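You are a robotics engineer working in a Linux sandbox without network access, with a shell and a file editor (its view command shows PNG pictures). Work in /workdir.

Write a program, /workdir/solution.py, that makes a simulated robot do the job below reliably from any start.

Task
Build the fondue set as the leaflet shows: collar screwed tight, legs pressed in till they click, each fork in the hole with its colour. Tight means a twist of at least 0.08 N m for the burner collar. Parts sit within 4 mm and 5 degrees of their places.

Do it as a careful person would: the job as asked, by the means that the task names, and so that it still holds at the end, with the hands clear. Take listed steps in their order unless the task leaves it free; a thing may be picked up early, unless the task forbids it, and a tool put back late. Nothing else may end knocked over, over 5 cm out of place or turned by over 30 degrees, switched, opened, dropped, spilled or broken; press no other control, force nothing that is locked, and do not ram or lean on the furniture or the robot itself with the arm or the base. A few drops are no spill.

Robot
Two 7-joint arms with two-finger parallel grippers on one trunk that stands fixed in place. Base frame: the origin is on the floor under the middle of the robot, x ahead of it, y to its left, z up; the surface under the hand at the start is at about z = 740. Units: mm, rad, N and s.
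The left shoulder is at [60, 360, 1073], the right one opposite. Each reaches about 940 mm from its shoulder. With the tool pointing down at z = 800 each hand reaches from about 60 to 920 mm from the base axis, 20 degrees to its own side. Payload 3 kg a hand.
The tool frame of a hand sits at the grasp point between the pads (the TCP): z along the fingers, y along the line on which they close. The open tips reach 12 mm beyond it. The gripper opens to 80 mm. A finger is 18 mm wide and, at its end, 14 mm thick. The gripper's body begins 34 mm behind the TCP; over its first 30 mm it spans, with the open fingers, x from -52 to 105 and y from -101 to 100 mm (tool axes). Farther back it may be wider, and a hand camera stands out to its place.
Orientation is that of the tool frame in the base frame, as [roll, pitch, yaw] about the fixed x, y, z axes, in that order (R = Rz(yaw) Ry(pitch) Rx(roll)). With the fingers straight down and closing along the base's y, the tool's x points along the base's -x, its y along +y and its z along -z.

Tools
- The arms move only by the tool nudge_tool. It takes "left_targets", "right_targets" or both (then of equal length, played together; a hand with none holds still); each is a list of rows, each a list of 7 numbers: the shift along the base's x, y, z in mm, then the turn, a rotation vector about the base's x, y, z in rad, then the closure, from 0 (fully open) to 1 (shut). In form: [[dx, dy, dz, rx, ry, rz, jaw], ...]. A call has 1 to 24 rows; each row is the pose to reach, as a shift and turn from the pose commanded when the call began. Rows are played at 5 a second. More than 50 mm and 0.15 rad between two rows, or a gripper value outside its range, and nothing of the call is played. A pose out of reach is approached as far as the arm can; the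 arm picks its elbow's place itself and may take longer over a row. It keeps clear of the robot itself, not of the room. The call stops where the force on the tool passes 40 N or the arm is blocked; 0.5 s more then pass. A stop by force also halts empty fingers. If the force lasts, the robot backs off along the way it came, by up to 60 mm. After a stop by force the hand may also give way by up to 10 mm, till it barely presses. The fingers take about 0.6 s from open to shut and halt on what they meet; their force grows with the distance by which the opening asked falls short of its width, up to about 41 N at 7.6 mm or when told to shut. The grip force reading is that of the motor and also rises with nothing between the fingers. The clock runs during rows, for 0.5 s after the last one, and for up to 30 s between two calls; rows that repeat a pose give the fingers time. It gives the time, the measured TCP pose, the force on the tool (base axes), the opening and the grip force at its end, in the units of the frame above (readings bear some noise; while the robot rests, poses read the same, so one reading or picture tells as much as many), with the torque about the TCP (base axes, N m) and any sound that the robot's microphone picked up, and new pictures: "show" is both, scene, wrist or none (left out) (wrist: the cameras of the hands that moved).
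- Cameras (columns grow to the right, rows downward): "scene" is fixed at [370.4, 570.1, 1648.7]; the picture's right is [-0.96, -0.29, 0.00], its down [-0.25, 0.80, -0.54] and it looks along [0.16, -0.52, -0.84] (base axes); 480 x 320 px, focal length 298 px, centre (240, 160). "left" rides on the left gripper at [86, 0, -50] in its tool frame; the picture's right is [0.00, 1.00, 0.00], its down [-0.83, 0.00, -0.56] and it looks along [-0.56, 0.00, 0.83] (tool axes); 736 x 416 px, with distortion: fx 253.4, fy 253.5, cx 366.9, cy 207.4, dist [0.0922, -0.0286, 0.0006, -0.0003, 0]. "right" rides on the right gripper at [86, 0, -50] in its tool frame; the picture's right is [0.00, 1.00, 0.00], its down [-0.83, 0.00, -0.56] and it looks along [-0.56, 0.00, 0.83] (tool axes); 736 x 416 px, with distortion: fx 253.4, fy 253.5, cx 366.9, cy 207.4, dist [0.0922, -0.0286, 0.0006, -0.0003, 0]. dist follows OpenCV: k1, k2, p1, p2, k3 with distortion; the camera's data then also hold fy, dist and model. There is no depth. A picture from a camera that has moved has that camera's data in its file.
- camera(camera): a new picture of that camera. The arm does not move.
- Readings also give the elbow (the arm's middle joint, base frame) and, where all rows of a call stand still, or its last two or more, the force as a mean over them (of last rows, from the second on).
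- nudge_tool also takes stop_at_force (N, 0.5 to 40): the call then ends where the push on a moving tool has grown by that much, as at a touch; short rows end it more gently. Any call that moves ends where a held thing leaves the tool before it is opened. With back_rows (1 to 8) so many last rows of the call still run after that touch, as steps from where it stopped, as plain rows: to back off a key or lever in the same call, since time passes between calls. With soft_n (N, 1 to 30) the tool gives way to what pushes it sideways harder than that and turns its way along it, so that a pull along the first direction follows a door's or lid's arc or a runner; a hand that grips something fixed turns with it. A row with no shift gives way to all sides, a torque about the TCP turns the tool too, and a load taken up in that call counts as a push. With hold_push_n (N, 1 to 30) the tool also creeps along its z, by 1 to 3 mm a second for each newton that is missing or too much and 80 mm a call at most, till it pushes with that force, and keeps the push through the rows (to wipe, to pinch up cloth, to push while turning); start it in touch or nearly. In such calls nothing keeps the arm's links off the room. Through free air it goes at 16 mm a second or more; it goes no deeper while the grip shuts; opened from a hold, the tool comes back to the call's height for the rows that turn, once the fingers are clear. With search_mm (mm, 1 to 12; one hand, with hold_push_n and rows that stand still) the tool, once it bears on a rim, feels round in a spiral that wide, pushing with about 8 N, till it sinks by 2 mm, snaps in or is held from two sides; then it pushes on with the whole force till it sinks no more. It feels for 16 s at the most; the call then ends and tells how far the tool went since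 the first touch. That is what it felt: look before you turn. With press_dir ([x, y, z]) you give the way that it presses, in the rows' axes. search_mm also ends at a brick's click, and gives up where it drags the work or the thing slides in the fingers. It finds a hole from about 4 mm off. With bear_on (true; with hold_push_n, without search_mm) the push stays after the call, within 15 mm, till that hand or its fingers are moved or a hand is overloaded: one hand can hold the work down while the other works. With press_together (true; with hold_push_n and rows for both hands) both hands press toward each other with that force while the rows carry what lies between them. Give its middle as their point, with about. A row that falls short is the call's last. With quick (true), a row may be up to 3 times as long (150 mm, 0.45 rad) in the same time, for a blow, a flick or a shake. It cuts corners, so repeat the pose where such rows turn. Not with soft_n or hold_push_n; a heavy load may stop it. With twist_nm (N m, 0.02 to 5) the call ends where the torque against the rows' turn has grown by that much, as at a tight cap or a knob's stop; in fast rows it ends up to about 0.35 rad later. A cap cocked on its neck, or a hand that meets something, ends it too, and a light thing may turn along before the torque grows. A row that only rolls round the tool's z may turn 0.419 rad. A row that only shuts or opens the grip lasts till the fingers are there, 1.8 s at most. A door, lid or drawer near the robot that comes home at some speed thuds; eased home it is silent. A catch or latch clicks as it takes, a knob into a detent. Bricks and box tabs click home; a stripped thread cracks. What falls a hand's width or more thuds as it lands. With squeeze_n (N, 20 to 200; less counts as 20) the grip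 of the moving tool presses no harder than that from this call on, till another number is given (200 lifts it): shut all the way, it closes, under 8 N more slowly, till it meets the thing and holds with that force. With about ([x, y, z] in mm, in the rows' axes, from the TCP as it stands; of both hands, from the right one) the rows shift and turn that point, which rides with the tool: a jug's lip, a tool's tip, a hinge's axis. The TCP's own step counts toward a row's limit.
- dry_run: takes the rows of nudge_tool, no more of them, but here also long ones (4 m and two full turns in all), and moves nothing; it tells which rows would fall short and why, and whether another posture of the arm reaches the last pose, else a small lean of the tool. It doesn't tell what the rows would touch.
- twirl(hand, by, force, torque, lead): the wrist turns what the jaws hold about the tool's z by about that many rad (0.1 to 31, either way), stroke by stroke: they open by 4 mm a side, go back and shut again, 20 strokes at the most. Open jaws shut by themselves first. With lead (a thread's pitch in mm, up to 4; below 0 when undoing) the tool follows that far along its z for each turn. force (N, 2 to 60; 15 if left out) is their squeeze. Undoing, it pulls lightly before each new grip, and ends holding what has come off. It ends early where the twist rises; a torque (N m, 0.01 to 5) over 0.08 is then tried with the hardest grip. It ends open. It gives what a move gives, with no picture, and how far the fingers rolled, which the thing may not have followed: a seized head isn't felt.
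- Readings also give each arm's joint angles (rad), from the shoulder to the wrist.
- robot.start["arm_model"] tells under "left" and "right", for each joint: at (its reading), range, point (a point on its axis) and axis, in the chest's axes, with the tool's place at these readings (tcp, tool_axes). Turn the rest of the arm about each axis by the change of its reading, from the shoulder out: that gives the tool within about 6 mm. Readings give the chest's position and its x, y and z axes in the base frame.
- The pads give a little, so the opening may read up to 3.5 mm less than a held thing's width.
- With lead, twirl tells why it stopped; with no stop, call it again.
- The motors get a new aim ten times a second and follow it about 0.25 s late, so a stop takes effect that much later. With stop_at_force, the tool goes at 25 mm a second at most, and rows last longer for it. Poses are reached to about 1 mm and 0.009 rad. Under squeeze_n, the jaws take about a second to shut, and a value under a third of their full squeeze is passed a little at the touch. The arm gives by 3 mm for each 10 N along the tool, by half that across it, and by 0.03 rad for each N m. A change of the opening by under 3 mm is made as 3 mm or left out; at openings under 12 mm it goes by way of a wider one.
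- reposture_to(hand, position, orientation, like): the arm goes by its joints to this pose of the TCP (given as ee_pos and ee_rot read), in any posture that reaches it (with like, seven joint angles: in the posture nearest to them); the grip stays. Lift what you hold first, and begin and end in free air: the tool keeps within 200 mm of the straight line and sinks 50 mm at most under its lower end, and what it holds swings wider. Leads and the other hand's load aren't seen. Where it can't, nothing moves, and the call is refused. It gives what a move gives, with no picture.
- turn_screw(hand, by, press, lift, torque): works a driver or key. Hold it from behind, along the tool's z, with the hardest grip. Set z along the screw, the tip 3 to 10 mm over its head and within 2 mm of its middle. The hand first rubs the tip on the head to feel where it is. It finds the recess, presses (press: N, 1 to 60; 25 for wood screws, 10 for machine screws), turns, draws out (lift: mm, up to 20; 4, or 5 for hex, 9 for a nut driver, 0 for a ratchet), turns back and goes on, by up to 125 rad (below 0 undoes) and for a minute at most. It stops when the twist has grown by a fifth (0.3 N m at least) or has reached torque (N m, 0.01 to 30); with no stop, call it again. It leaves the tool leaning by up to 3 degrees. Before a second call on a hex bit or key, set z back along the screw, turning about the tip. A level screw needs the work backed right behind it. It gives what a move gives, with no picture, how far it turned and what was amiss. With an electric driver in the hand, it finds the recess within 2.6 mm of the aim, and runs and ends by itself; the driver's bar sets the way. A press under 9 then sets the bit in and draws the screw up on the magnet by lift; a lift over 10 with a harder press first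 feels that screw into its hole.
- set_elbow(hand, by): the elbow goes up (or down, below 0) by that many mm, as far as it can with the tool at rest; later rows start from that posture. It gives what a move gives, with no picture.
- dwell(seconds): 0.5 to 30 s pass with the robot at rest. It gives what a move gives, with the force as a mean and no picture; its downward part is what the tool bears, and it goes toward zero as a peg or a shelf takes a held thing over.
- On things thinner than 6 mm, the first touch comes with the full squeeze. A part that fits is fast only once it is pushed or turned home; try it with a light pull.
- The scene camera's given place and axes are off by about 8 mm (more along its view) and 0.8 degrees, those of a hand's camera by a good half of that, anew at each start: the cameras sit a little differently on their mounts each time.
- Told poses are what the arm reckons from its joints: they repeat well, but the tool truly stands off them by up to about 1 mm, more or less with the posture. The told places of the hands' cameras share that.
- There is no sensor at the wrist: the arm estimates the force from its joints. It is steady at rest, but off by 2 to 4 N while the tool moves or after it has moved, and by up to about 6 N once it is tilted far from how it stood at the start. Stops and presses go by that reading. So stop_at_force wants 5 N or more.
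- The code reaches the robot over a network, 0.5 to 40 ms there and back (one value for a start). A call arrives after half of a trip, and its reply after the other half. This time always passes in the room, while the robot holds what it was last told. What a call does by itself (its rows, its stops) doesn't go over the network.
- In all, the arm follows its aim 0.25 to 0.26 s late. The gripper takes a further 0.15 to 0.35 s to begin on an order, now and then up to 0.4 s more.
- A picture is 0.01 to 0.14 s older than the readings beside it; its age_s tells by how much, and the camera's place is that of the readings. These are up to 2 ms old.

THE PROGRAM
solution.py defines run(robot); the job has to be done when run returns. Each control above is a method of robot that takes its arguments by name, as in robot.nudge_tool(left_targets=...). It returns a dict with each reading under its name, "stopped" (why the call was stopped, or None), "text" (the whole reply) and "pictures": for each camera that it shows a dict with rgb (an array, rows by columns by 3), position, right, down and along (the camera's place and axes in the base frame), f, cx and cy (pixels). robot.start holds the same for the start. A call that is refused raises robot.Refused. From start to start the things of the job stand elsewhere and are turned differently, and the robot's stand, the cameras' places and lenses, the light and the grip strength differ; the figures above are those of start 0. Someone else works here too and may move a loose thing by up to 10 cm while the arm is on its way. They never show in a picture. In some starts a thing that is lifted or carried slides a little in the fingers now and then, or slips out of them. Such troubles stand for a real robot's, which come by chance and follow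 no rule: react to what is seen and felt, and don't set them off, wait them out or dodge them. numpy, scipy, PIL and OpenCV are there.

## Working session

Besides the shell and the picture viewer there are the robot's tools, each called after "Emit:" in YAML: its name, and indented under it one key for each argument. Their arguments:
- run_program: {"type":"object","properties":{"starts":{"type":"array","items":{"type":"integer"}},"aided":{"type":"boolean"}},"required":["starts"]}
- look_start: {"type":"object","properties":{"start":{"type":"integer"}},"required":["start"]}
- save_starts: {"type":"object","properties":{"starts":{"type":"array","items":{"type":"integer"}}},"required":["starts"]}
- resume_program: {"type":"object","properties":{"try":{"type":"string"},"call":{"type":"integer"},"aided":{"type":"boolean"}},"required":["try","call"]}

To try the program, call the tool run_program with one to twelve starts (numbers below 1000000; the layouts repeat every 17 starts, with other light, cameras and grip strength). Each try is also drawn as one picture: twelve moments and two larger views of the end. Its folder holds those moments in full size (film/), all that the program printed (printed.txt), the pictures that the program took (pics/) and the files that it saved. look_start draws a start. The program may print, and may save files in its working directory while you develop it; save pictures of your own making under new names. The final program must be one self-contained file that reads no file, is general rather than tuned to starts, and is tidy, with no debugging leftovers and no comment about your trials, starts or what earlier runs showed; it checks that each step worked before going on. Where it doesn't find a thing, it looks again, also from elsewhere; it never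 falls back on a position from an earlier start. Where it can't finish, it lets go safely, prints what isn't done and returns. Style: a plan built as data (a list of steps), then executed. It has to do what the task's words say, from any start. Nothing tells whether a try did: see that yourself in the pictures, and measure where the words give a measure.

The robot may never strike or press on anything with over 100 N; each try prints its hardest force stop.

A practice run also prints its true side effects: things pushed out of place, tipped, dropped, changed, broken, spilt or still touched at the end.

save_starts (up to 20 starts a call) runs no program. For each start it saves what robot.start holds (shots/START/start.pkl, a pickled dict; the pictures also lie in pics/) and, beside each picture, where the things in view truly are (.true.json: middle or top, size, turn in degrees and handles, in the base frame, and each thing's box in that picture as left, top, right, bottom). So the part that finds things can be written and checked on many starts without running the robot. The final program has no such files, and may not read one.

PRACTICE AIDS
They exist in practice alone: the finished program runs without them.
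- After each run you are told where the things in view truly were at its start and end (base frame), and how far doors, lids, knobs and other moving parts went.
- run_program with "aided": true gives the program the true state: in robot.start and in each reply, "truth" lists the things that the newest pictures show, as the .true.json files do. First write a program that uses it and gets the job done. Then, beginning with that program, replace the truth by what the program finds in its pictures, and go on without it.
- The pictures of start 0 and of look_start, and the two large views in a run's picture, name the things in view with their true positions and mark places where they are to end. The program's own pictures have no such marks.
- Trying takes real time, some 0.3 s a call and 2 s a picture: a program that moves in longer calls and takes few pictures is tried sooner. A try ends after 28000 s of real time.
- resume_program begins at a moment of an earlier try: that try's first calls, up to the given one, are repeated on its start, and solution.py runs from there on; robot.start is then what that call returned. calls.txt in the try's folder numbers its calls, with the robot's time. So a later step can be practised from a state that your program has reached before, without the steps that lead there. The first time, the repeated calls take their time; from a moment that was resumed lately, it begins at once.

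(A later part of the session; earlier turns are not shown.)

```bash
cd /workdir; wc -l src/*.py; cat src/00_head.py src/10_parts.py; cat dev/drops.py
```

```text
   118 src/00_head.py
   201 src/10_parts.py
   360 src/20_vision.py
   205 src/30_arm.py
   324 src/40_scene.py
   218 src/50_grips.py
   122 src/55_fallen.py
   190 src/60_skills.py
   316 src/70_job.py
  2054 total
"""Builds the fondue set in the order of its leaflet.

The hand cameras are calibrated on the board, every part is found by matching a model of its edges
and colours, and PLAN (at the end of the file) is then worked off step by step.
Lengths are in mm, angles in rad, forces in N. A pose is a 4 x 4 matrix.
"""
from contextlib import contextmanager, suppress
from dataclasses import dataclass, field, replace
from functools import cached_property, partial
from itertools import product

import cv2
import numpy as np
from scipy.spatial import cKDTree
from scipy.spatial.transform import Rotation

X, Y, Z = np.eye(3)


class Trouble(Exception):
    """An action did not come out as it should."""


class Missing(Trouble):
    """A part is nowhere to be seen; trying again is of no use."""


class Refusal(Trouble):
    """Something could not be done, but nothing has come to harm."""


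# ------------------------------------------------------------------------------------------ geometry

def shift(x=0.0, y=0.0, z=0.0):
    """Translation; the arguments may be arrays, which gives a stack of poses."""
    offset = np.stack(np.broadcast_arrays(x, y, z), -1)
    pose = np.tile(np.eye(4), offset.shape[:-1] + (1, 1))
    pose[..., :3, 3] = offset
    return pose


def turn(axis, angle=1.0):
    """Rotation by the vector axis * angle; an array of angles gives a stack of poses."""
    vector = np.asarray(angle, float)[..., None] * np.asarray(axis, float)
    pose = np.tile(np.eye(4), vector.shape[:-1] + (1, 1))
    pose[..., :3, :3] = Rotation.from_rotvec(vector.reshape(-1, 3)).as_matrix().reshape(vector.shape + (3,))
    return pose


def inverse(pose):
    return np.linalg.inv(pose)


def apply(pose, points):
    return rotate(pose, points) + pose[..., None, :3, 3]


def rotate(pose, vectors):
    return np.asarray(vectors) @ np.swapaxes(pose[..., :3, :3], -1, -2)


def spot(pose):
    return pose[..., :3, 3]


def length(vectors):
    return np.linalg.norm(vectors, axis=-1)


def unit(vectors):
    return vectors / np.maximum(length(vectors), 1e-9)[..., None]


def turn_between(start, end):
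    """Rotation vector, in base axes, that takes one orientation to the other."""
    return Rotation.from_matrix(end[..., :3, :3] @ np.swapaxes(start[..., :3, :3], -1, -2)).as_rotvec()


def heading(pose):
    """The turn about the vertical that is left of a pose once its lean is taken out."""
    return np.arctan2(pose[..., 1, 0] - pose[..., 0, 1], pose[..., 0, 0] + pose[..., 1, 1])


def lean(pose):
    return np.arccos(np.clip(pose[..., 2, 2], -1, 1))


def raised(pose, height):
    return shift(z=height) @ pose


def swung(pose, rotation, pivot):
    """The pose turned about a point by a rotation vector in base axes."""
    return shift(*pivot) @ turn(rotation) @ shift(*-pivot) @ pose


def spread_over(start, end, gap):
    return np.linspace(start, end, max(2, int(np.ceil(np.max(length(np.atleast_1d(np.subtract(end, start)))) / gap)) + 1))


def box_skin(low, high, gap=5.0):
    """Points on the surface of a box."""
    grid = np.stack(np.meshgrid(*(spread_over(a, b, gap) for a, b in zip(low, high))), -1).reshape(-1, 3)
    return grid[(np.isclose(grid, low) | np.isclose(grid, high)).any(1)]


def hoop(radius, z, count, x=0.0, y=0.0, first=0.0):
    angle = first + np.arange(count) * 2 * np.pi / count
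    return np.c_[x + radius * np.cos(angle), y + radius * np.sin(angle), np.full(count, float(z))]


def lathe_skin(*profile, gap=5.0):
    """Points on the surface that a profile of (radius, z) corners sweeps about the z axis."""
    outline = np.concatenate([spread_over(a, b, gap) for a, b in zip(profile, profile[1:])])
    return np.concatenate([hoop(r, z, int(2 * np.pi * r / gap) + 1) for r, z in outline])


DOWN = turn(Y, np.pi)


# --------------------------------------------------------------------------------------------- parts

WIRE = 2


def edge_rows(points, tangents, facing, limb, tone):
    """Edge points: place, direction, the way the face looks, a rod's radius, and which side is brighter.

    Seen from the camera, tone +1 means brighter on the right of the direction (outside a circle or rod),
    0 means either way, and WIRE stands for a rod so thin that it shows as a line.
    """
    count = len(points)
    return np.c_[points, np.broadcast_to(tangents, (count, 3)), np.broadcast_to(facing, (count, 3)),
                 np.full(count, float(limb)), np.full(count, float(tone))]


def circle(radius, z, x=0.0, y=0.0, tone=0, half=0, count=0):
    """A level circle seen from above, or only its near (half=1) or far (half=-1) half."""
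    radial = hoop(1, 0, count or int(np.clip(radius * 1.5, 8, 48)))
    return edge_rows(radial * radius + (x, y, z), np.cross(Z, radial), half * radial if half else Z, 0, tone)


def line(start, end, tone=0, facing=Z, limb=0.0, gap=5.0):
    marks = spread_over(np.array(start, float), end, gap)
    return edge_rows((marks[1:] + marks[:-1]) / 2, unit(marks[-1] - marks[0]), facing, limb, tone)


def rod(start, end, radius, tone=0, gap=5.0):
    """The two outlines of a cylinder, wherever they lie for the camera."""
    return np.r_[line(start, end, tone, 0, radius, gap), line(end, start, tone, 0, radius, gap)]


def post(radius, low, high, x=0.0, y=0.0, tone=0, gap=5.0):
    return rod((x, y, low), (x, y, high), radius, tone, gap)


def frame(x0, x1, y0, y1, z, tone=0, gap=8.0):
    corners = [(x0, y0, z), (x1, y0, z), (x1, y1, z), (x0, y1, z)]
    return np.concatenate([line(a, b, tone, gap=gap) for a, b in zip(corners, corners[1:] + corners[:1])])


def flanks(x, y, low, high, count=8):
    """The upright and lower edges of the four sides of a block."""
    corners, up = np.array([(-x, -y, low), (x, -y, low), (x, y, low), (-x, y, low)]), (high - low) * Z
    return np.concatenate([line(p, q, facing=unit(np.cross(b - a, Z)), gap=np.clip(length(q - p) / count, 5, 10))
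                           for a, b in zip(corners, np.roll(corners, -1, 0)) for p, q in ((a, b), (a, a + up), (b, b + up))])


@dataclass(eq=False)
class Kind:
    """What a part looks like and how much room it takes, in its own frame."""
    name: str
    skin: np.ndarray
    outlines: list = ()
    swatches: list = ()             # (colour, points); a part without a hub is searched for by the first point
    rest: np.ndarray = field(default_factory=shift)     # its pose when it is laid out on a top at z = 0
    folds: int = 1                  # it looks the same so many times in a turn; 0 if it is round
    swing: float = np.pi            # how far it may be turned either way
    hub: int = 0                    # so many of its first outlines are round about z; it is searched for by those
    awkward: bool = False           # it takes the other hand's camera to see how it lies in the fingers

    @cached_property
    def edges(self):
        return np.concatenate(self.outlines).astype(np.float32)

    @cached_property
    def middle(self):
        return (self.skin.min(0) + self.skin.max(0)) / 2

    @cached_property
    def radius(self):
        return length(self.skin - self.middle).max()


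TABLE_LEVEL = 740.0
BOARD_TOP = 25.5
RECESS_DEPTH = 12.0
SOCKETS = [(x, y) for x in (45.3, -45.3) for y in (45.3, -45.3)]
BOWL_RECESSES = [(x, -135.0) for x in (66.0, 0.0, -66.0)]
PINS = [(-58, 10.5), (-58, -10.5), (-88, 145), (88, 145)]
RAIL_HOLES = dict(zip(("red", "yellow", "green", "blue", "white", "purple"), np.arange(-65.0, 66, 26)))
LYING = turn(Y, -np.pi / 2)

BOARD = Kind(
    "board",
    np.concatenate([box_skin((-105, -175, -BOARD_TOP), (105, 175, 0))]
                   + [lathe_skin((3, 0), (3, 16)) + (x, y, 0) for x, y in PINS]),
    [circle(27.2, 0, tone=1), frame(-105, 105, -175, 175, 0, gap=10), flanks(105, 175, -22.2, 0),
     np.concatenate([circle(25.2, 0, x, y, tone=1) for x, y in BOWL_RECESSES]),
     np.concatenate([circle(7.85, 0, x, y, tone=1) for x, y in SOCKETS]),
     np.concatenate([circle(4.0, 0, x, y, tone=1) for x, y in SOCKETS])],
    [("wood", [(x, y, 0) for y in (-165, 165, 0) for x in (-92, 92)]),
     ("table", [(x, y, -BOARD_TOP) for x, y in ((0, 205), (0, -205), (140, 100), (140, -100), (-130, 100), (-130, -100))])],
    shift(z=BOARD_TOP), hub=1)

BURNER = Kind(
    "burner bowl",
    np.concatenate([lathe_skin((0, 0), (26.4, 0), (26.4, 26)), box_skin((-62, -6, 13), (-26, 6, 16)),
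                    box_skin((-85, -6.5, 13), (-62, 6.5, 26))]),
    [circle(26.3, 25.9), circle(23.4, 26, tone=1), post(26.3, 4, 24),
     line((-60, -6, 15.7), (-29, -6, 15.7), gap=4), line((-29, 6, 15.7), (-60, 6, 15.7), gap=4),
     rod((-83, 0, 20), (-64, 0, 20), 6.9, tone=1, gap=3)],
    [("black", [(-73, 0, 24), (-79, 0, 24), (-67, 0, 24)]), ("light", [(-73, 22, 10), (-73, -22, 10), (-104, 0, 10)])], hub=2)

CUP = Kind(
    "fuel cup", lathe_skin((0, 0), (22, 0), (22, 33), (0, 33)),
    [circle(22, 33), circle(20.2, 33, tone=1), post(22, 4, 31)],
    [("blue", np.r_[[(0, 0, 33)], hoop(15, 33, 6)])], folds=0)

COLLAR = Kind(
    "burner collar", lathe_skin((30, 0), (30, 25), (12.5, 25)),
    [circle(29.3, 24.9), circle(12.8, 25, tone=1), post(29.7, 3, 12), post(29.4, 20, 24, gap=2),
     np.concatenate([circle(2.3, 25, x, y, tone=1)[::2] for x, y, _ in hoop(20.7, 0, 12)])],
    [("dim", [(0, 0, 25)]), ("light", hoop(16, 25, 4))], folds=12)

SNUFFER = Kind(
    "snuffer", lathe_skin((0, 0), (11, 0), (11, 6), (17.4, 6), (17.4, 9), (8.2, 9), (8.2, 26), (0, 26)),
    [circle(17.4, 8.9), circle(16.9, 5.9, half=1), post(8, 10, 23, tone=1, gap=2.5), circle(7.2, 8.9, tone=1, half=1),
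     circle(7.8, 25.4, tone=1, half=-1)],
    [("black", np.r_[[(0, 0, 22)], hoop(4, 24, 3)]), ("light", hoop(28, 5, 6))], folds=0)

LEG = Kind(
    "stand leg", lathe_skin((0, 0), (3, 0), (3, 10), (6.2, 10), (6.2, 95), (3, 95), (3, 107), (0, 107)),
    [post(6.2, 12, 93, tone=1), circle(6.0, 10, tone=1, half=1, count=18), circle(6.2, 95, tone=1, half=-1, count=18), post(3, 97, 106, gap=2)],
    [("black", [(0, 0, z) for z in (52, 20, 36, 68, 84)])], folds=0)

RING = Kind(
    "pot ring",
    np.concatenate([lathe_skin((45, 0), (76, 0), (76, 9), (45, 9), (45, 0))]
                   + [apply(turn(Z, k * np.pi / 2), box_skin((58, -6, 9), (66, 6, 17))) for k in range(4)]),
    [circle(75.7, 9, tone=1, half=-1), circle(75.6, 0, tone=1, half=1), circle(45.4, 8.7, tone=-1, half=1), circle(45, 0.8, tone=-1, half=-1),
     np.concatenate([circle(3.6, 9, x, y, tone=1) for x, y in SOCKETS])],
    [("black", hoop(60, 9, 8)), ("light", np.r_[hoop(25, 0, 3), hoop(95, 0, 4)])], folds=4, hub=4)

POT = Kind(
    "cheese pot",
    np.concatenate([lathe_skin((0, 0), (54, 0), (67, 25), (72, 71.5)),
                    apply(shift(72, 0, 55) @ turn(Y, 1.41), lathe_skin((10, 0), (10, 80), (0, 80)))]),
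    [circle(71.8, 70.9, half=-1), circle(68.6, 71.4, tone=-1), post(70.9, 56, 68, gap=3), rod((84, 0, 57), (147, 0, 67.4), 10.4, tone=1, gap=4)],
    [("black", [(x, 0, 43 + x / 6) for x in (115, 95, 138)]), ("light", np.r_[[(115, 26, 60), (115, -26, 60)], hoop(40, 70, 5)])],
    hub=2, awkward=True)

BOWL = Kind(
    "pickle bowl", lathe_skin((0, 0), (24, 0), (24, 12), (28, 24), (28, 42)),
    [circle(27.7, 41.3, half=-1), circle(24.9, 42, tone=1), circle(23.7, 0.7, half=1), post(27.4, 24, 40, gap=3), post(23.8, 2, 11, gap=3)],
    [("beige", np.r_[[(0, 0, 42)], hoop(14, 42, 5)])], folds=0)

RAIL = Kind(
    "fork rail", box_skin((-100, -22, 0), (100, 22, 45)),
    [frame(-100, 100, -22, 22, 45),
     np.concatenate([circle(6.0, 45, x, y) for x in RAIL_HOLES.values() for y in (-13.5, 13.5)]),
     np.concatenate([circle(3.8, 45, x, tone=1) for x in RAIL_HOLES.values()]),
     circle(3.3, 45, -88, tone=1), circle(5.3, 45, 88, tone=1), flanks(100, 22, 0, 45)],
    [(colour, [(x, -13.5, 45), (x, 13.5, 45)]) for colour, x in RAIL_HOLES.items()])


def fork(colour):
    swatches = [(colour, [(0, 0, z) for z in (200, 191, 209)]), ("black", [(0, 0, z) for z in (152, 128, 178)])]
    return Kind(
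        colour + " fork", lathe_skin((3.5, 0), (3.5, 25), (1.5, 30), (1.5, 120), (6.5, 122), (6.5, 215), (0, 215)),
        [post(6.0, 128, 183, tone=1), post(6.15, 187, 213), circle(6.2, 185.1, half=1, count=14), circle(5.4, 214.6, half=-1, count=16),
         line((0, 0, 24), (0, 0, 116), WIRE, 0, gap=3.5), *(line((0, y, 2), (0, y, 18), WIRE, 0) for y in (-2.5, 2.5))],
        swatches[::-1] if colour == "white" else swatches, shift(z=20) @ LYING, folds=0, awkward=True)


FORKS = {colour: fork(colour) for colour in RAIL_HOLES}

RODS = (LEG, *FORKS.values())


def tumbled(kind, foot, *rims):
    """A round part as it looks from the side and from below, where its foot and its rims, each (radius, z), show."""
    edges = kind.edges.copy()
    edges[(edges[:, :2] * edges[:, 6:8]).sum(1) < 0, 6:9] = Z
    sole = circle(*foot)
    sole[:, 6:9] = -Z
    return replace(kind, outlines=[edges, sole, *(circle(*rim, half=1) for rim in rims)], swatches=[("any", [kind.middle])], hub=0)


TUMBLED = {BURNER: tumbled(BURNER, (26.3, 0), (26.3, 0), (26.3, 26)), CUP: tumbled(CUP, (22, 0), (22, 0), (22, 33)),
           COLLAR: tumbled(COLLAR, (29.7, 0), (29.7, 0), (29.3, 25)), SNUFFER: tumbled(SNUFFER, (11, 0), (11, 0)),
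           BOWL: tumbled(BOWL, (23.7, 0), (27.7, 41.3))}

LEAFLET = Kind(
    "leaflet", box_skin((0, -216, -3), (306, 216, 0), gap=7),
    [frame(0, 306, -216, 216, 0, gap=14), frame(13, 72, -178, -80, 0, tone=1, gap=6)],
    [("wood", [(x, y, 0) for x in (20, 64) for y in (-105, -150)]), ("white", [(42, y, 0) for y in (-195, -62, 100)])],
    turn(Y, -np.pi / 3), swing=0.4)

BLOCK_HOLES = [shift(x, 0, 7) for x in (-54, -18, 18, 54)]
LEG_BLOCK = Kind(
    "leg block", box_skin((-72, -22, 0), (72, 22, 17)),
    [frame(-72, 72, -22, 22, 17)] + [LEG.edges + np.r_[spot(hole), np.zeros(8)] for hole in BLOCK_HOLES],
    [("black", [(x, 0, z) for z in (80, 35) for x in (-18, 54, -54, 18)]), ("wood", [(x, y, 17) for x in (-36, 36) for y in (-15, 15)])],
    folds=2)

FORK_IN_RACK = shift(141, 0, 20) @ LYING
FORK_RACK = Kind("fork rack", np.concatenate([box_skin((-42, -105, 0), (88, 105, 6))]
                                             + [box_skin((x, -105, 6), (x + 10, 105, 21)) for x in (-42, 78)]))
import random
_rng = random.Random(); DROP = dict(rows=None, arm=None)
CHANCE = {'burner bowl': .5, 'fuel cup': .5, 'burner collar': .5, 'snuffer': .5, 'stand leg': .5, 'pot ring': .4, 'cheese pot': .3, 'fork rail': .4, 'pickle bowl': .7}
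_done = set()
def _arm_drop(r, sc, th, h):
    DROP.update(rows=None)
    if th not in _done and DROP.get('on'):
        _done.add(th)
        if _rng.random() < CHANCE.get(th.kind.name, .8): DROP.update(rows=_rng.randint(4, 26), arm=h.arm)
_wrap('pick', None, _arm_drop)
_wrap('line_up', lambda *a: DROP.update(rows=None))
_call = Arm.call
def _c(arm, control, **k):
    key = arm.name + '_targets'
    if DROP['rows'] is not None and arm is DROP['arm'] and arm.held and key in k and len(k) == 1:
        rows = k[key]
        if DROP['rows'] < len(rows):
            n, DROP['rows'] = DROP['rows'], None; jaw = max(0, 1 - (arm.opening + 10) / 80)
            rows = (rows + [rows[-1]] * 3)[:min(n + 3, 24)]; rows = rows[:n] + [r[:6] + [jaw] for r in rows[n:]]
            th = arm.held; arm.readings.update(arm.robot.nudge_tool(**{key: rows})); arm.readings.update(arm.robot.nudge_tool(**{key: [[0] * 6 + [jaw]] * 3}))
            say('DROP', th.kind.name, 'at', spot(arm.pose).round())
            r = arm.stay(5); return dict(r, stopped='injected')
        DROP['rows'] -= len(rows)
    return _call(arm, control, **k)
Arm.call = _c
def dev_run(robot):
    sc = Scene(robot); survey(sc); failed = set()
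    NEED = {CUP: BURNER, COLLAR: CUP, SNUFFER: COLLAR, RING: LEG, POT: RING, **dict.fromkeys(FORKS.values(), RAIL)}
    for step in PLAN[1:-1]:
        DROP['on'] = step.action is build_in
        if step.action is not build_in: step.action(sc, step.fittings); continue
        for f in step.fittings:
            if NEED.get(f.kind) in failed: failed.add(f.kind); continue
            th = nearest([t for t in sc.things if not getattr(t, 'dead', 0)], f.kind, f.goal(sc))
            try: persist(sc, put_in, f, th, attempts=5); say('RESULT ok', f.kind.name)
            except Trouble as e:
                say('RESULT FAILED', f.kind.name, e); failed.add(f.kind); th.dead = True
                for t in sc.things: t.lost = False
                withdraw(sc)
    withdraw(sc)
```

```bash
cd /workdir; cat src/20_vision.py
```

```text
# -------------------------------------------------------------------------------------------- vision

# Each colour is a box in (brightness, redness, yellowness), all relative to the table's white.
COLOURS = {
    "black": ((0.0, -0.12, -0.15), (0.42, 0.16, 0.22)),
    "dim": ((0.0, -0.12, -0.15), (0.6, 0.16, 0.22)),
    "any": ((0, -1, -1), (9, 1, 1)),
    "light": ((0.4, -1, -1), (9, 1, 1)),
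    "table": ((0.55, -0.04, -0.04), (9, 0.04, 0.05)),
    "white": ((0.7, -0.04, -0.04), (9, 0.05, 0.08)),
    "beige": ((0.25, -0.03, 0.025), (1.1, 0.06, 0.16)),
    "wood": ((0.35, 0.06, 0.1), (1.3, 0.2, 0.28)),
    "red": ((0.15, 0.27, 0.0), (1.2, 1, 0.36)),
    "yellow": ((0.4, -0.02, 0.22), (1.3, 0.15, 0.6)),
    "green": ((0.15, -1, 0.0), (1.2, -0.06, 0.4)),
    "blue": ((0.15, -1, -1), (1.2, 0.0, -0.1)),
    "purple": ((0.15, 0.07, -1), (1.2, 0.3, -0.04)),
}
COLOUR_BLUR = np.array([0.12, 0.025, 0.025], np.float32)
NEAREST = 35.0      # what is closer to a camera does not show properly


def resemblance(shades, colour):
    low, high = np.array(COLOURS[colour], np.float32)
    outside = np.maximum(np.maximum(low - shades, shades - high), 0) / COLOUR_BLUR
    return np.exp(-(outside ** 2).sum(-1))


class View:
    """A picture of a hand camera, with the pose of that hand."""

    def __init__(self, picture, tool, mount, hand, robot_skin):
        self.tool, self.mount, self.hand, self.robot_skin = tool, mount, hand, robot_skin
        self.focal = np.array([picture["f"], picture.get("fy", picture["f"])], np.float32)
        self.centre = np.array([picture["cx"], picture["cy"]], np.float32)
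        self.lens = [float(k) for k in picture.get("dist", np.zeros(5))]
        self.image = cv2.GaussianBlur(np.asarray(picture["rgb"], np.float32), (0, 0), 0.7)
        self.size = np.array(self.image.shape[1::-1])
        self.veil = None
        self.slack = np.array((0.4, 0.4, 0.4, 0.001, 0.001, 0.001))       # how far the camera may be off

    @property
    def camera(self):
        return self.tool @ self.mount

    @cached_property
    def shades(self):
        bright = self.image.mean(-1)
        tint = np.ptp(self.image, axis=-1) / (bright + 1)
        pale = (bright >= np.percentile(bright, 40)) & (bright > 50)
        pale &= tint <= np.percentile(tint[pale], 25)
        red, green, blue = np.moveaxis(self.image / np.median(self.image[pale], 0), -1, 0)
        total = red + green + blue
        return np.stack([total / 3, (red - green) / (total + 0.1), ((red + green) / 2 - blue) / (total + 0.1)], -1)

    @cached_property
    def slopes(self):
        """Per pixel: the edge's direction as a doubled angle, scaled by how clear it is, and the slope of brightness."""
        dx, dy = (cv2.Sobel(self.image, cv2.CV_32F, *order) for order in ((1, 0), (0, 1)))
        xx, yy, xy = (cv2.GaussianBlur((a * b).sum(-1), (0, 0), 0.9) for a, b in ((dx, dx), (dy, dy), (dx, dy)))
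        power = xx + yy + max(8 * np.median(xx + yy), 1500)
        return np.stack([(xx - yy) / power, 2 * xy / power, dx.sum(-1), dy.sum(-1)], -1)

    def project(self, points):
        """Pixels and depths of points, and which of them lie in the picture."""
        camera = self.camera.astype(points.dtype)
        x, y, depth = np.moveaxis((points - spot(camera)) @ camera[:3, :3], -1, 0)
        x, y = np.clip(np.stack([x, y]) / np.maximum(depth, 1), -2, 2)
        k1, k2, p1, p2, k3 = self.lens
        r2 = x * x + y * y
        gain = 1 + r2 * (k1 + r2 * (k2 + r2 * k3))
        u = (x * gain + 2 * p1 * x * y + p2 * (r2 + 2 * x * x)) * self.focal[0] + self.centre[0]
        v = (y * gain + 2 * p2 * x * y + p1 * (r2 + 2 * y * y)) * self.focal[1] + self.centre[1]
        inside = (depth > 12) & (r2 < 3) & (u > 1) & (v > 1) & (u < self.size[0] - 2) & (v < self.size[1] - 2)
        return np.stack([u, v], -1), depth, inside

    def sample(self, layer, pixels):
        u, v = (np.clip(pixels[..., k] + 0.5, 0, self.size[k] - 1).astype(np.int32) for k in (0, 1))
        return layer[v, u]

    def hide_behind(self, clutter, allowance):
        """From now on, ignore what lies more than the allowance behind the robot or these surface points."""
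        pixels, depth, inside = self.project(np.r_[self.robot_skin, clutter].astype(np.float32))
        self.veil = np.full(self.image.shape[:2], 1e4, np.float32)
        bands = (12, 45, 70, 110, 180, 300, 2000)
        for near, far in zip(bands, bands[1:]):
            chosen = inside & (depth >= near) & (depth < far)
            layer = np.full_like(self.veil, 1e4)
            np.minimum.at(layer, tuple(np.rint(pixels[chosen, ::-1]).astype(int).T), depth[chosen] + allowance)
            width = int(2.5 * self.focal[0] / max(near, 30)) * 2 + 1
            self.veil = np.minimum(self.veil, cv2.erode(layer, np.ones((width, width), np.uint8)))

    def sight(self, points):
        pixels, depth, inside = self.project(points)
        return pixels, inside & (depth > NEAREST) & (depth < self.sample(self.veil, pixels))

    def trace(self, edges, poses):
        """Where edge points lie at these poses: in space, in the picture, their normals there, and if they show."""
        points, tangents = apply(poses, edges[:, :3]), rotate(poses, edges[:, 3:6])
        to_eye = spot(self.camera).astype(points.dtype) - points
        across, limb = np.cross(tangents, to_eye), edges[:, 9:10]
        ratio = np.minimum(limb / (length(across)[..., None] + 1e-3), 1)
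        across = unit(across)
        points = points + limb * (across * np.sqrt(1 - ratio ** 2) + np.cross(across, tangents) * ratio)
        pixels, seen = self.sight(points)
        along = unit(self.project(points + tangents)[0] - pixels)
        seen &= ((rotate(poses, edges[:, 6:9]) * unit(to_eye)).sum(-1) >= 0.2 * length(edges[:, 6:9])) & (ratio[..., 0] < 0.8)
        return points, pixels, np.stack([-along[..., 1], along[..., 0]], -1), seen

    def blank_out(self, edges, pose):
        """Takes the edges of a known thing out of the picture, so that nothing else is credited with them."""
        points, pixels, normals, seen = self.trace(edges, pose)
        along = normals[:, ::-1] * (4, -4) * self.focal / length(points - spot(self.camera))[:, None]
        cv2.polylines(self.slopes, np.rint(np.stack([pixels - along, pixels + along], 1)[seen]).astype(np.int32), False, 0, 3)

    def edge_support(self, edges, poses):
        """For each pose: how clearly the picture bears the visible edges out (0 to 1), and the share that is visible."""
        _, pixels, normals, seen = self.trace(edges, poses.astype(np.float32))
        cos2, sin2, dx, dy = np.moveaxis(self.sample(self.slopes, pixels), -1, 0)
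        nx, ny = np.moveaxis(normals, -1, 0)
        tones = edges[:, 10] * (edges[:, 10] != WIRE)
        support = np.maximum(cos2 * (nx * nx - ny * ny) + 2 * sin2 * nx * ny, 0) * (tones * (nx * dx + ny * dy) >= 0)
        return (support * seen).sum(-1) / (seen.sum(-1) + min(5, 0.05 * len(edges))), seen.mean(-1)

    def colour_at(self, colour, points):
        """How well the colour at points agrees (0 to 1); what cannot be seen counts as fair."""
        pixels, seen = self.sight(points)
        return np.where(seen, resemblance(self.sample(self.shades, pixels), colour), 0.6)

    def find_edges(self, pixels, normals, tones, window):
        """Offsets along the normals to the edges that are really there, and how far each can be trusted."""
        steps = np.arange(-np.ceil(window) - 3.5, np.ceil(window) + 3.6, 0.5)
        probe = pixels[:, None] + steps[:, None] * normals[:, None]
        along = normals[:, None, ::-1] * (1, -1)
        profile = sum(cv2.remap(self.image, (probe + k * along).astype(np.float32), None, cv2.INTER_CUBIC) for k in (-1, 0, 1)) / 3
        rise, middle = profile[:, 6:-4] - profile[:, 4:-6], profile[:, 5:-5]
        ridge = np.sqrt(np.maximum(((middle - profile[:, :-10]) * (middle - profile[:, 10:])).sum(-1), 0))
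        strength = np.where(tones[:, None] == WIRE, ridge, length(rise) * (tones[:, None] * rise.sum(-1) >= 0))
        before, here, after, steps = strength[:, :-2], strength[:, 1:-1], strength[:, 2:], steps[6:-6]
        peaks = np.where((here >= before) & (here > after), here, 0)
        best = np.arange(len(pixels)), np.argmax(np.sqrt(peaks) * np.exp(-0.5 * (steps / window) ** 2), 1)
        fine = 0.25 * (before - after)[best] / np.minimum((before - 2 * here + after)[best], -1e-6)
        return steps[best[1]] + np.clip(fine, -0.5, 0.5), np.clip((peaks[best] - 2) / 10, 0, 1)


def twist(amounts):
    return shift(*np.moveaxis(amounts[..., :3], -1, 0)) @ turn(amounts[..., 3:])


@dataclass
class Guess:
    """A part's supposed pose, and how far it may be off along and about the axes of a frame."""
    kind: Kind
    pose: np.ndarray
    slack: tuple
    frame: np.ndarray = None
    change: np.ndarray = field(default_factory=lambda: np.zeros(6))
    veils: dict = field(default_factory=dict)       # the views that count for it, if not all, and what hides it in each
    merit: float = None                             # its likeness once it is fitted, unless it is out of sight

    def __post_init__(self):
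        self.slack = np.array(self.slack, float)
        if self.frame is None:
            self.frame = shift(*apply(self.pose, [self.kind.middle])[0])

    def changed_by(self, change):
        return self.frame @ twist(change) @ inverse(self.frame) @ self.pose

    @property
    def best(self):
        return self.changed_by(self.change)

    def refuted(self, least):
        return self.merit is not None and self.merit < least


def resting(mm, rad):
    return mm, mm, 0.3, 0.003, 0.003, rad


def home_in(views, guess, rounds=4, count=400):
    """Tries poses all over the guess's slack, then ever closer around the best one."""
    noise = np.random.default_rng(0).standard_normal((rounds, count, 6))
    noise[:, 0] = 0
    edges = guess.kind.edges[::1 + len(guess.kind.edges) // 160]
    for k in range(rounds):
        changes = guess.change + noise[k] * guess.slack * 0.45 ** k
        poses = guess.changed_by(changes)
        supports, shares = np.stack([view.edge_support(edges, poses) for view in views], 1)
        merit = (supports * shares).sum(0) / (shares.sum(0) + 0.05) - 0.004 * ((changes / guess.slack) ** 2).sum(1)
        guess.change = changes[np.argmax(merit)]


def adjust(views, guesses, windows=(2.5, 1.8, 1.3, 1.0), mount_slack=None):
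    """Least squares on the edges, for the guesses and the cameras together.

    Each view may be a little off by itself; with mount_slack the views of a hand share one error. Returns the fitted mounts.
    """
    cameras = [view.hand if mount_slack else view for view in views]
    slots = [len(guesses) + cameras.index(camera) for camera in cameras]
    mounts = [view.mount for view in views]
    state = np.array([guess.change for guess in guesses] + [np.zeros(6)] * len(views))
    stiffness = np.concatenate([guess.slack for guess in guesses] + [mount_slack or view.slack for view in views]) ** -2.0

    def effect(slopes, points, frame_):
        return np.c_[slopes @ frame_[:3, :3], np.cross(points - spot(frame_), slopes) @ frame_[:3, :3]]

    for window in np.repeat(windows, 2):
        normal, pull = np.diag(stiffness), -stiffness * state.ravel()
        for (view, slot), (index, guess) in product(zip(views, slots), enumerate(guesses)):
            if guess.veils and view not in guess.veils:
                continue
            view.veil = guess.veils.get(view, view.veil)
            *traced, seen = view.trace(guess.kind.edges, guess.best)
            points, pixels, normals = (column[seen] for column in traced)
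            if not seen.any():
                continue
            zoom = np.clip(100 / length(points - spot(view.camera)), 1, 4)[:, None]
            offsets, trust = view.find_edges(pixels, normals * zoom, guess.kind.edges[seen, 10], window)
            weights = trust / (1 + (offsets / (0.35 * window)) ** 2)
            slopes = ((view.project(points[:, None] + 0.1 * np.eye(3))[0] - pixels[:, None]) * normals[:, None]).sum(-1) / 0.1 / zoom
            rows = np.zeros((len(points),) + state.shape)
            rows[:, index] = effect(slopes, points, guess.frame @ shift(*guess.change[:3]))
            rows[:, slot] = -effect(slopes, points, view.camera)
            rows = rows.reshape(len(points), -1)
            normal += (rows.T * weights) @ rows
            pull += rows.T @ (weights * offsets)
        state = state + np.linalg.solve(normal, pull).reshape(state.shape)
        for guess, change in zip(guesses, state):
            guess.change = change
        for view, mount, slot in zip(views, mounts, slots):
            view.mount = mount @ twist(state[slot])
    fitted = [view.mount for view in views]
    for view, mount in zip(views, mounts):
        view.mount = mount
    return fitted


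@contextmanager
def remounted(views, mounts):
    """Lets the views have other mounts for a while."""
    former = [view.mount for view in views]
    for view, mount in zip(views, mounts):
        view.mount = mount
    yield
    for view, mount in zip(views, former):
        view.mount = mount


def likeness(views, kind, poses, close=False):
    """How well the views agree with the part at each pose (0 to 1); near and full views count most.

    In close views, with the hand's shadow on it, colour counts for less and a glimpse of the part will do.
    """
    total = weight = seen = 0
    for view in views:
        support, share = view.edge_support(kind.edges, poses)
        colours = [view.colour_at(colour, apply(poses, points)).mean(-1) for colour, points in kind.swatches]
        tint = 0.7 + 0.3 * np.mean(colours, 0) if close else 0.2 + 0.4 * np.mean(colours, 0) + 0.4 * np.min(colours, 0)
        worth = (share * 300 / length(spot(view.camera) - apply(poses, [kind.middle])[..., 0, :])) ** 2
        total, weight, seen = total + worth * support * tint, weight + worth, np.maximum(seen, share)
    return total / (weight + 1e-9) * np.minimum(1, seen / (0.05 if close else 0.55))


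def best_apart(kind, poses, merits, count):
    """Indices of the best poses, leaving out those that lie where a better one does."""
    corners = apply(poses, kind.middle + np.outer((-0.5, 0.5), Z if kind.folds == 0 else X) * kind.radius * (kind.folds < 2))
    left, chosen = np.argsort(-merits), []
    while len(left) and len(chosen) < count:
        chosen.append(left[0])
        left = left[length(corners[left] - corners[left[0]]).max(-1) > 15]
    return chosen


def sweep(view, kind, rest, low, high, count):
    """The likeliest poses of a part that lies like rest within a rectangle, judged from one view."""
    marks = [(colour, point) for colour, points in kind.swatches for point in apply(rest, points)]
    anchor = spot(rest) if kind.hub else marks[0][1]
    gap = 2.5 if kind.hub else max(2.5, kind.radius / 60)
    grid = np.stack(np.meshgrid(*(np.arange(a, b, gap) for a, b in zip(low, high)), anchor[2]), -1).reshape(-1, 3)
    grid = grid[length(grid - spot(view.camera)) < 520].astype(np.float32)
    if kind.hub:
        hub, grid = np.concatenate(kind.outlines[:kind.hub], dtype=np.float32), grid[view.project(grid)[2]]
        for samples, keep in ((10, 3000), (100, 100)):
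            support, share = view.edge_support(hub[::1 + len(hub) // samples], shift(*(grid - anchor).T) @ rest)
            grid = grid[np.argsort(-support * np.minimum(share, 0.6))[:keep]]
    else:
        grid = grid[view.colour_at(marks[0][0], grid) > 0.65]
    swing = kind.swing / kind.folds if kind.folds else np.pi * (lean(rest) > 0.1)
    arm = length(apply(rest, kind.edges[:, :3])[:, :2] - anchor[:2]).max()
    turns = turn(Z, np.linspace(-swing, swing, int(swing * arm / gap) + 1, endpoint=False))
    places, yaws = np.divmod(np.arange(len(grid) * len(turns)), len(turns))
    flaws = np.zeros(len(places))
    for colour, point in marks:
        flaws += 1 - view.colour_at(colour, grid[places] + np.float32(rotate(turns, [point - anchor])[:, 0])[yaws])
        keep = flaws <= max(0.8, np.median(flaws)) if len(flaws) > 15000 else slice(None)
        places, yaws, flaws = places[keep], yaws[keep], flaws[keep]
    poses = shift(*grid[places].T) @ (turns @ shift(*-anchor) @ rest)[yaws]
    on_table = ((spot(poses)[:, :2] > low) & (spot(poses)[:, :2] < high)).all(1)
    poses, colours = poses[on_table], np.maximum(1 - 1.5 * flaws[on_table] / len(marks), 0)
    if not len(poses):
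        return []
    for samples, keep in ((20, 600), (160, 200)):
        support, share = view.edge_support(kind.edges[::1 + len(kind.edges) // samples], poses)
        merits = support * np.minimum(share / 0.4, 1) * colours
        order = np.argsort(-merits)[:keep]
        poses, colours, merits = poses[order], colours[order], merits[order]
    return [poses[k] for k in best_apart(kind, poses, merits, count)]


def search(views, kind, rest, low, high, count):
    """Up to count (likeness, pose) pairs for a part within a rectangle, the best first."""
    poses = np.array([pose for view in views for pose in sweep(view, kind, rest, low, high, count + 1)])
    found = []
    for k in best_apart(kind, poses, likeness(views, kind, poses), count + 3) if len(poses) else ():
        guess = Guess(kind, poses[k], resting(3, 3 / kind.radius))
        near = [view for view in views if view.edge_support(kind.edges, poses[k])[1] > 0.15]
        if near:
            home_in(near, guess, 2, 150)
            adjust(near, [guess], windows=(2, 1.2))
            found.append(guess.best)
    if not found:
        return []
    merits = likeness(views, kind, np.array(found))
    return [(merits[k], found[k]) for k in best_apart(kind, np.array(found), merits, count)]


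def table_outline(views, height):
    """The low and high corner of the table's top, from where its colour shows."""
    xs, ys = np.arange(100.0, 1300, 5), np.arange(-1100.0, 1100, 5)
    grid = np.stack(np.meshgrid(xs, ys, height, indexing="ij"), -1)[:, :, 0]
    votes = np.zeros(grid.shape[:2])
    for view in views:
        pixels, seen = view.sight(grid)
        pale = resemblance(view.sample(view.shades, pixels), "table")
        votes += seen * (pale - 0.4) / length(grid - spot(view.camera)) ** 3
    top = cv2.morphologyEx((votes > 0).astype(np.uint8), cv2.MORPH_OPEN, np.ones((7, 7), np.uint8))
    _, labels, stats, _ = cv2.connectedComponentsWithStats(top)
    top = labels == 1 + np.argmax(stats[1:, cv2.CC_STAT_AREA])
    columns = top[:, top.any(0)]
    front, back = np.percentile(columns.argmax(0), 25), np.percentile(len(xs) - 1 - columns[::-1].argmax(0), 40)
    return np.array([xs[int(front)], ys[top.any(0)][0]]), np.array([xs[int(back)], ys[top.any(0)][-1]])


def calibrate(close, far, board_poses):
    """Fits the board and the cameras' mounts to the close views, from each first guess, and then to the far views too.

    Returns (likeness, board, mounts).
    """
    def fitted(views, pose, windows):
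        guess = Guess(BOARD, pose, (20, 20, 10, 0.001, 0.001, 0.1))
        mounts = adjust(views, [guess], windows, (8, 8, 15, 0.02, 0.02, 0.02))
        with remounted(views, mounts):
            return likeness(views, BOARD, guess.best), guess.best, {view.hand: view.mount for view in views}

    _, pose, mounts = max((fitted(close, pose, (14, 12, 10, 8, 6, 4, 3, 2)) for pose in board_poses), key=lambda result: result[0])
    with remounted(close + far, [mounts[view.hand] for view in close + far]):
        return fitted(close + far, pose, (8, 6, 5, 4, 3, 2, 1.5, 1))
```

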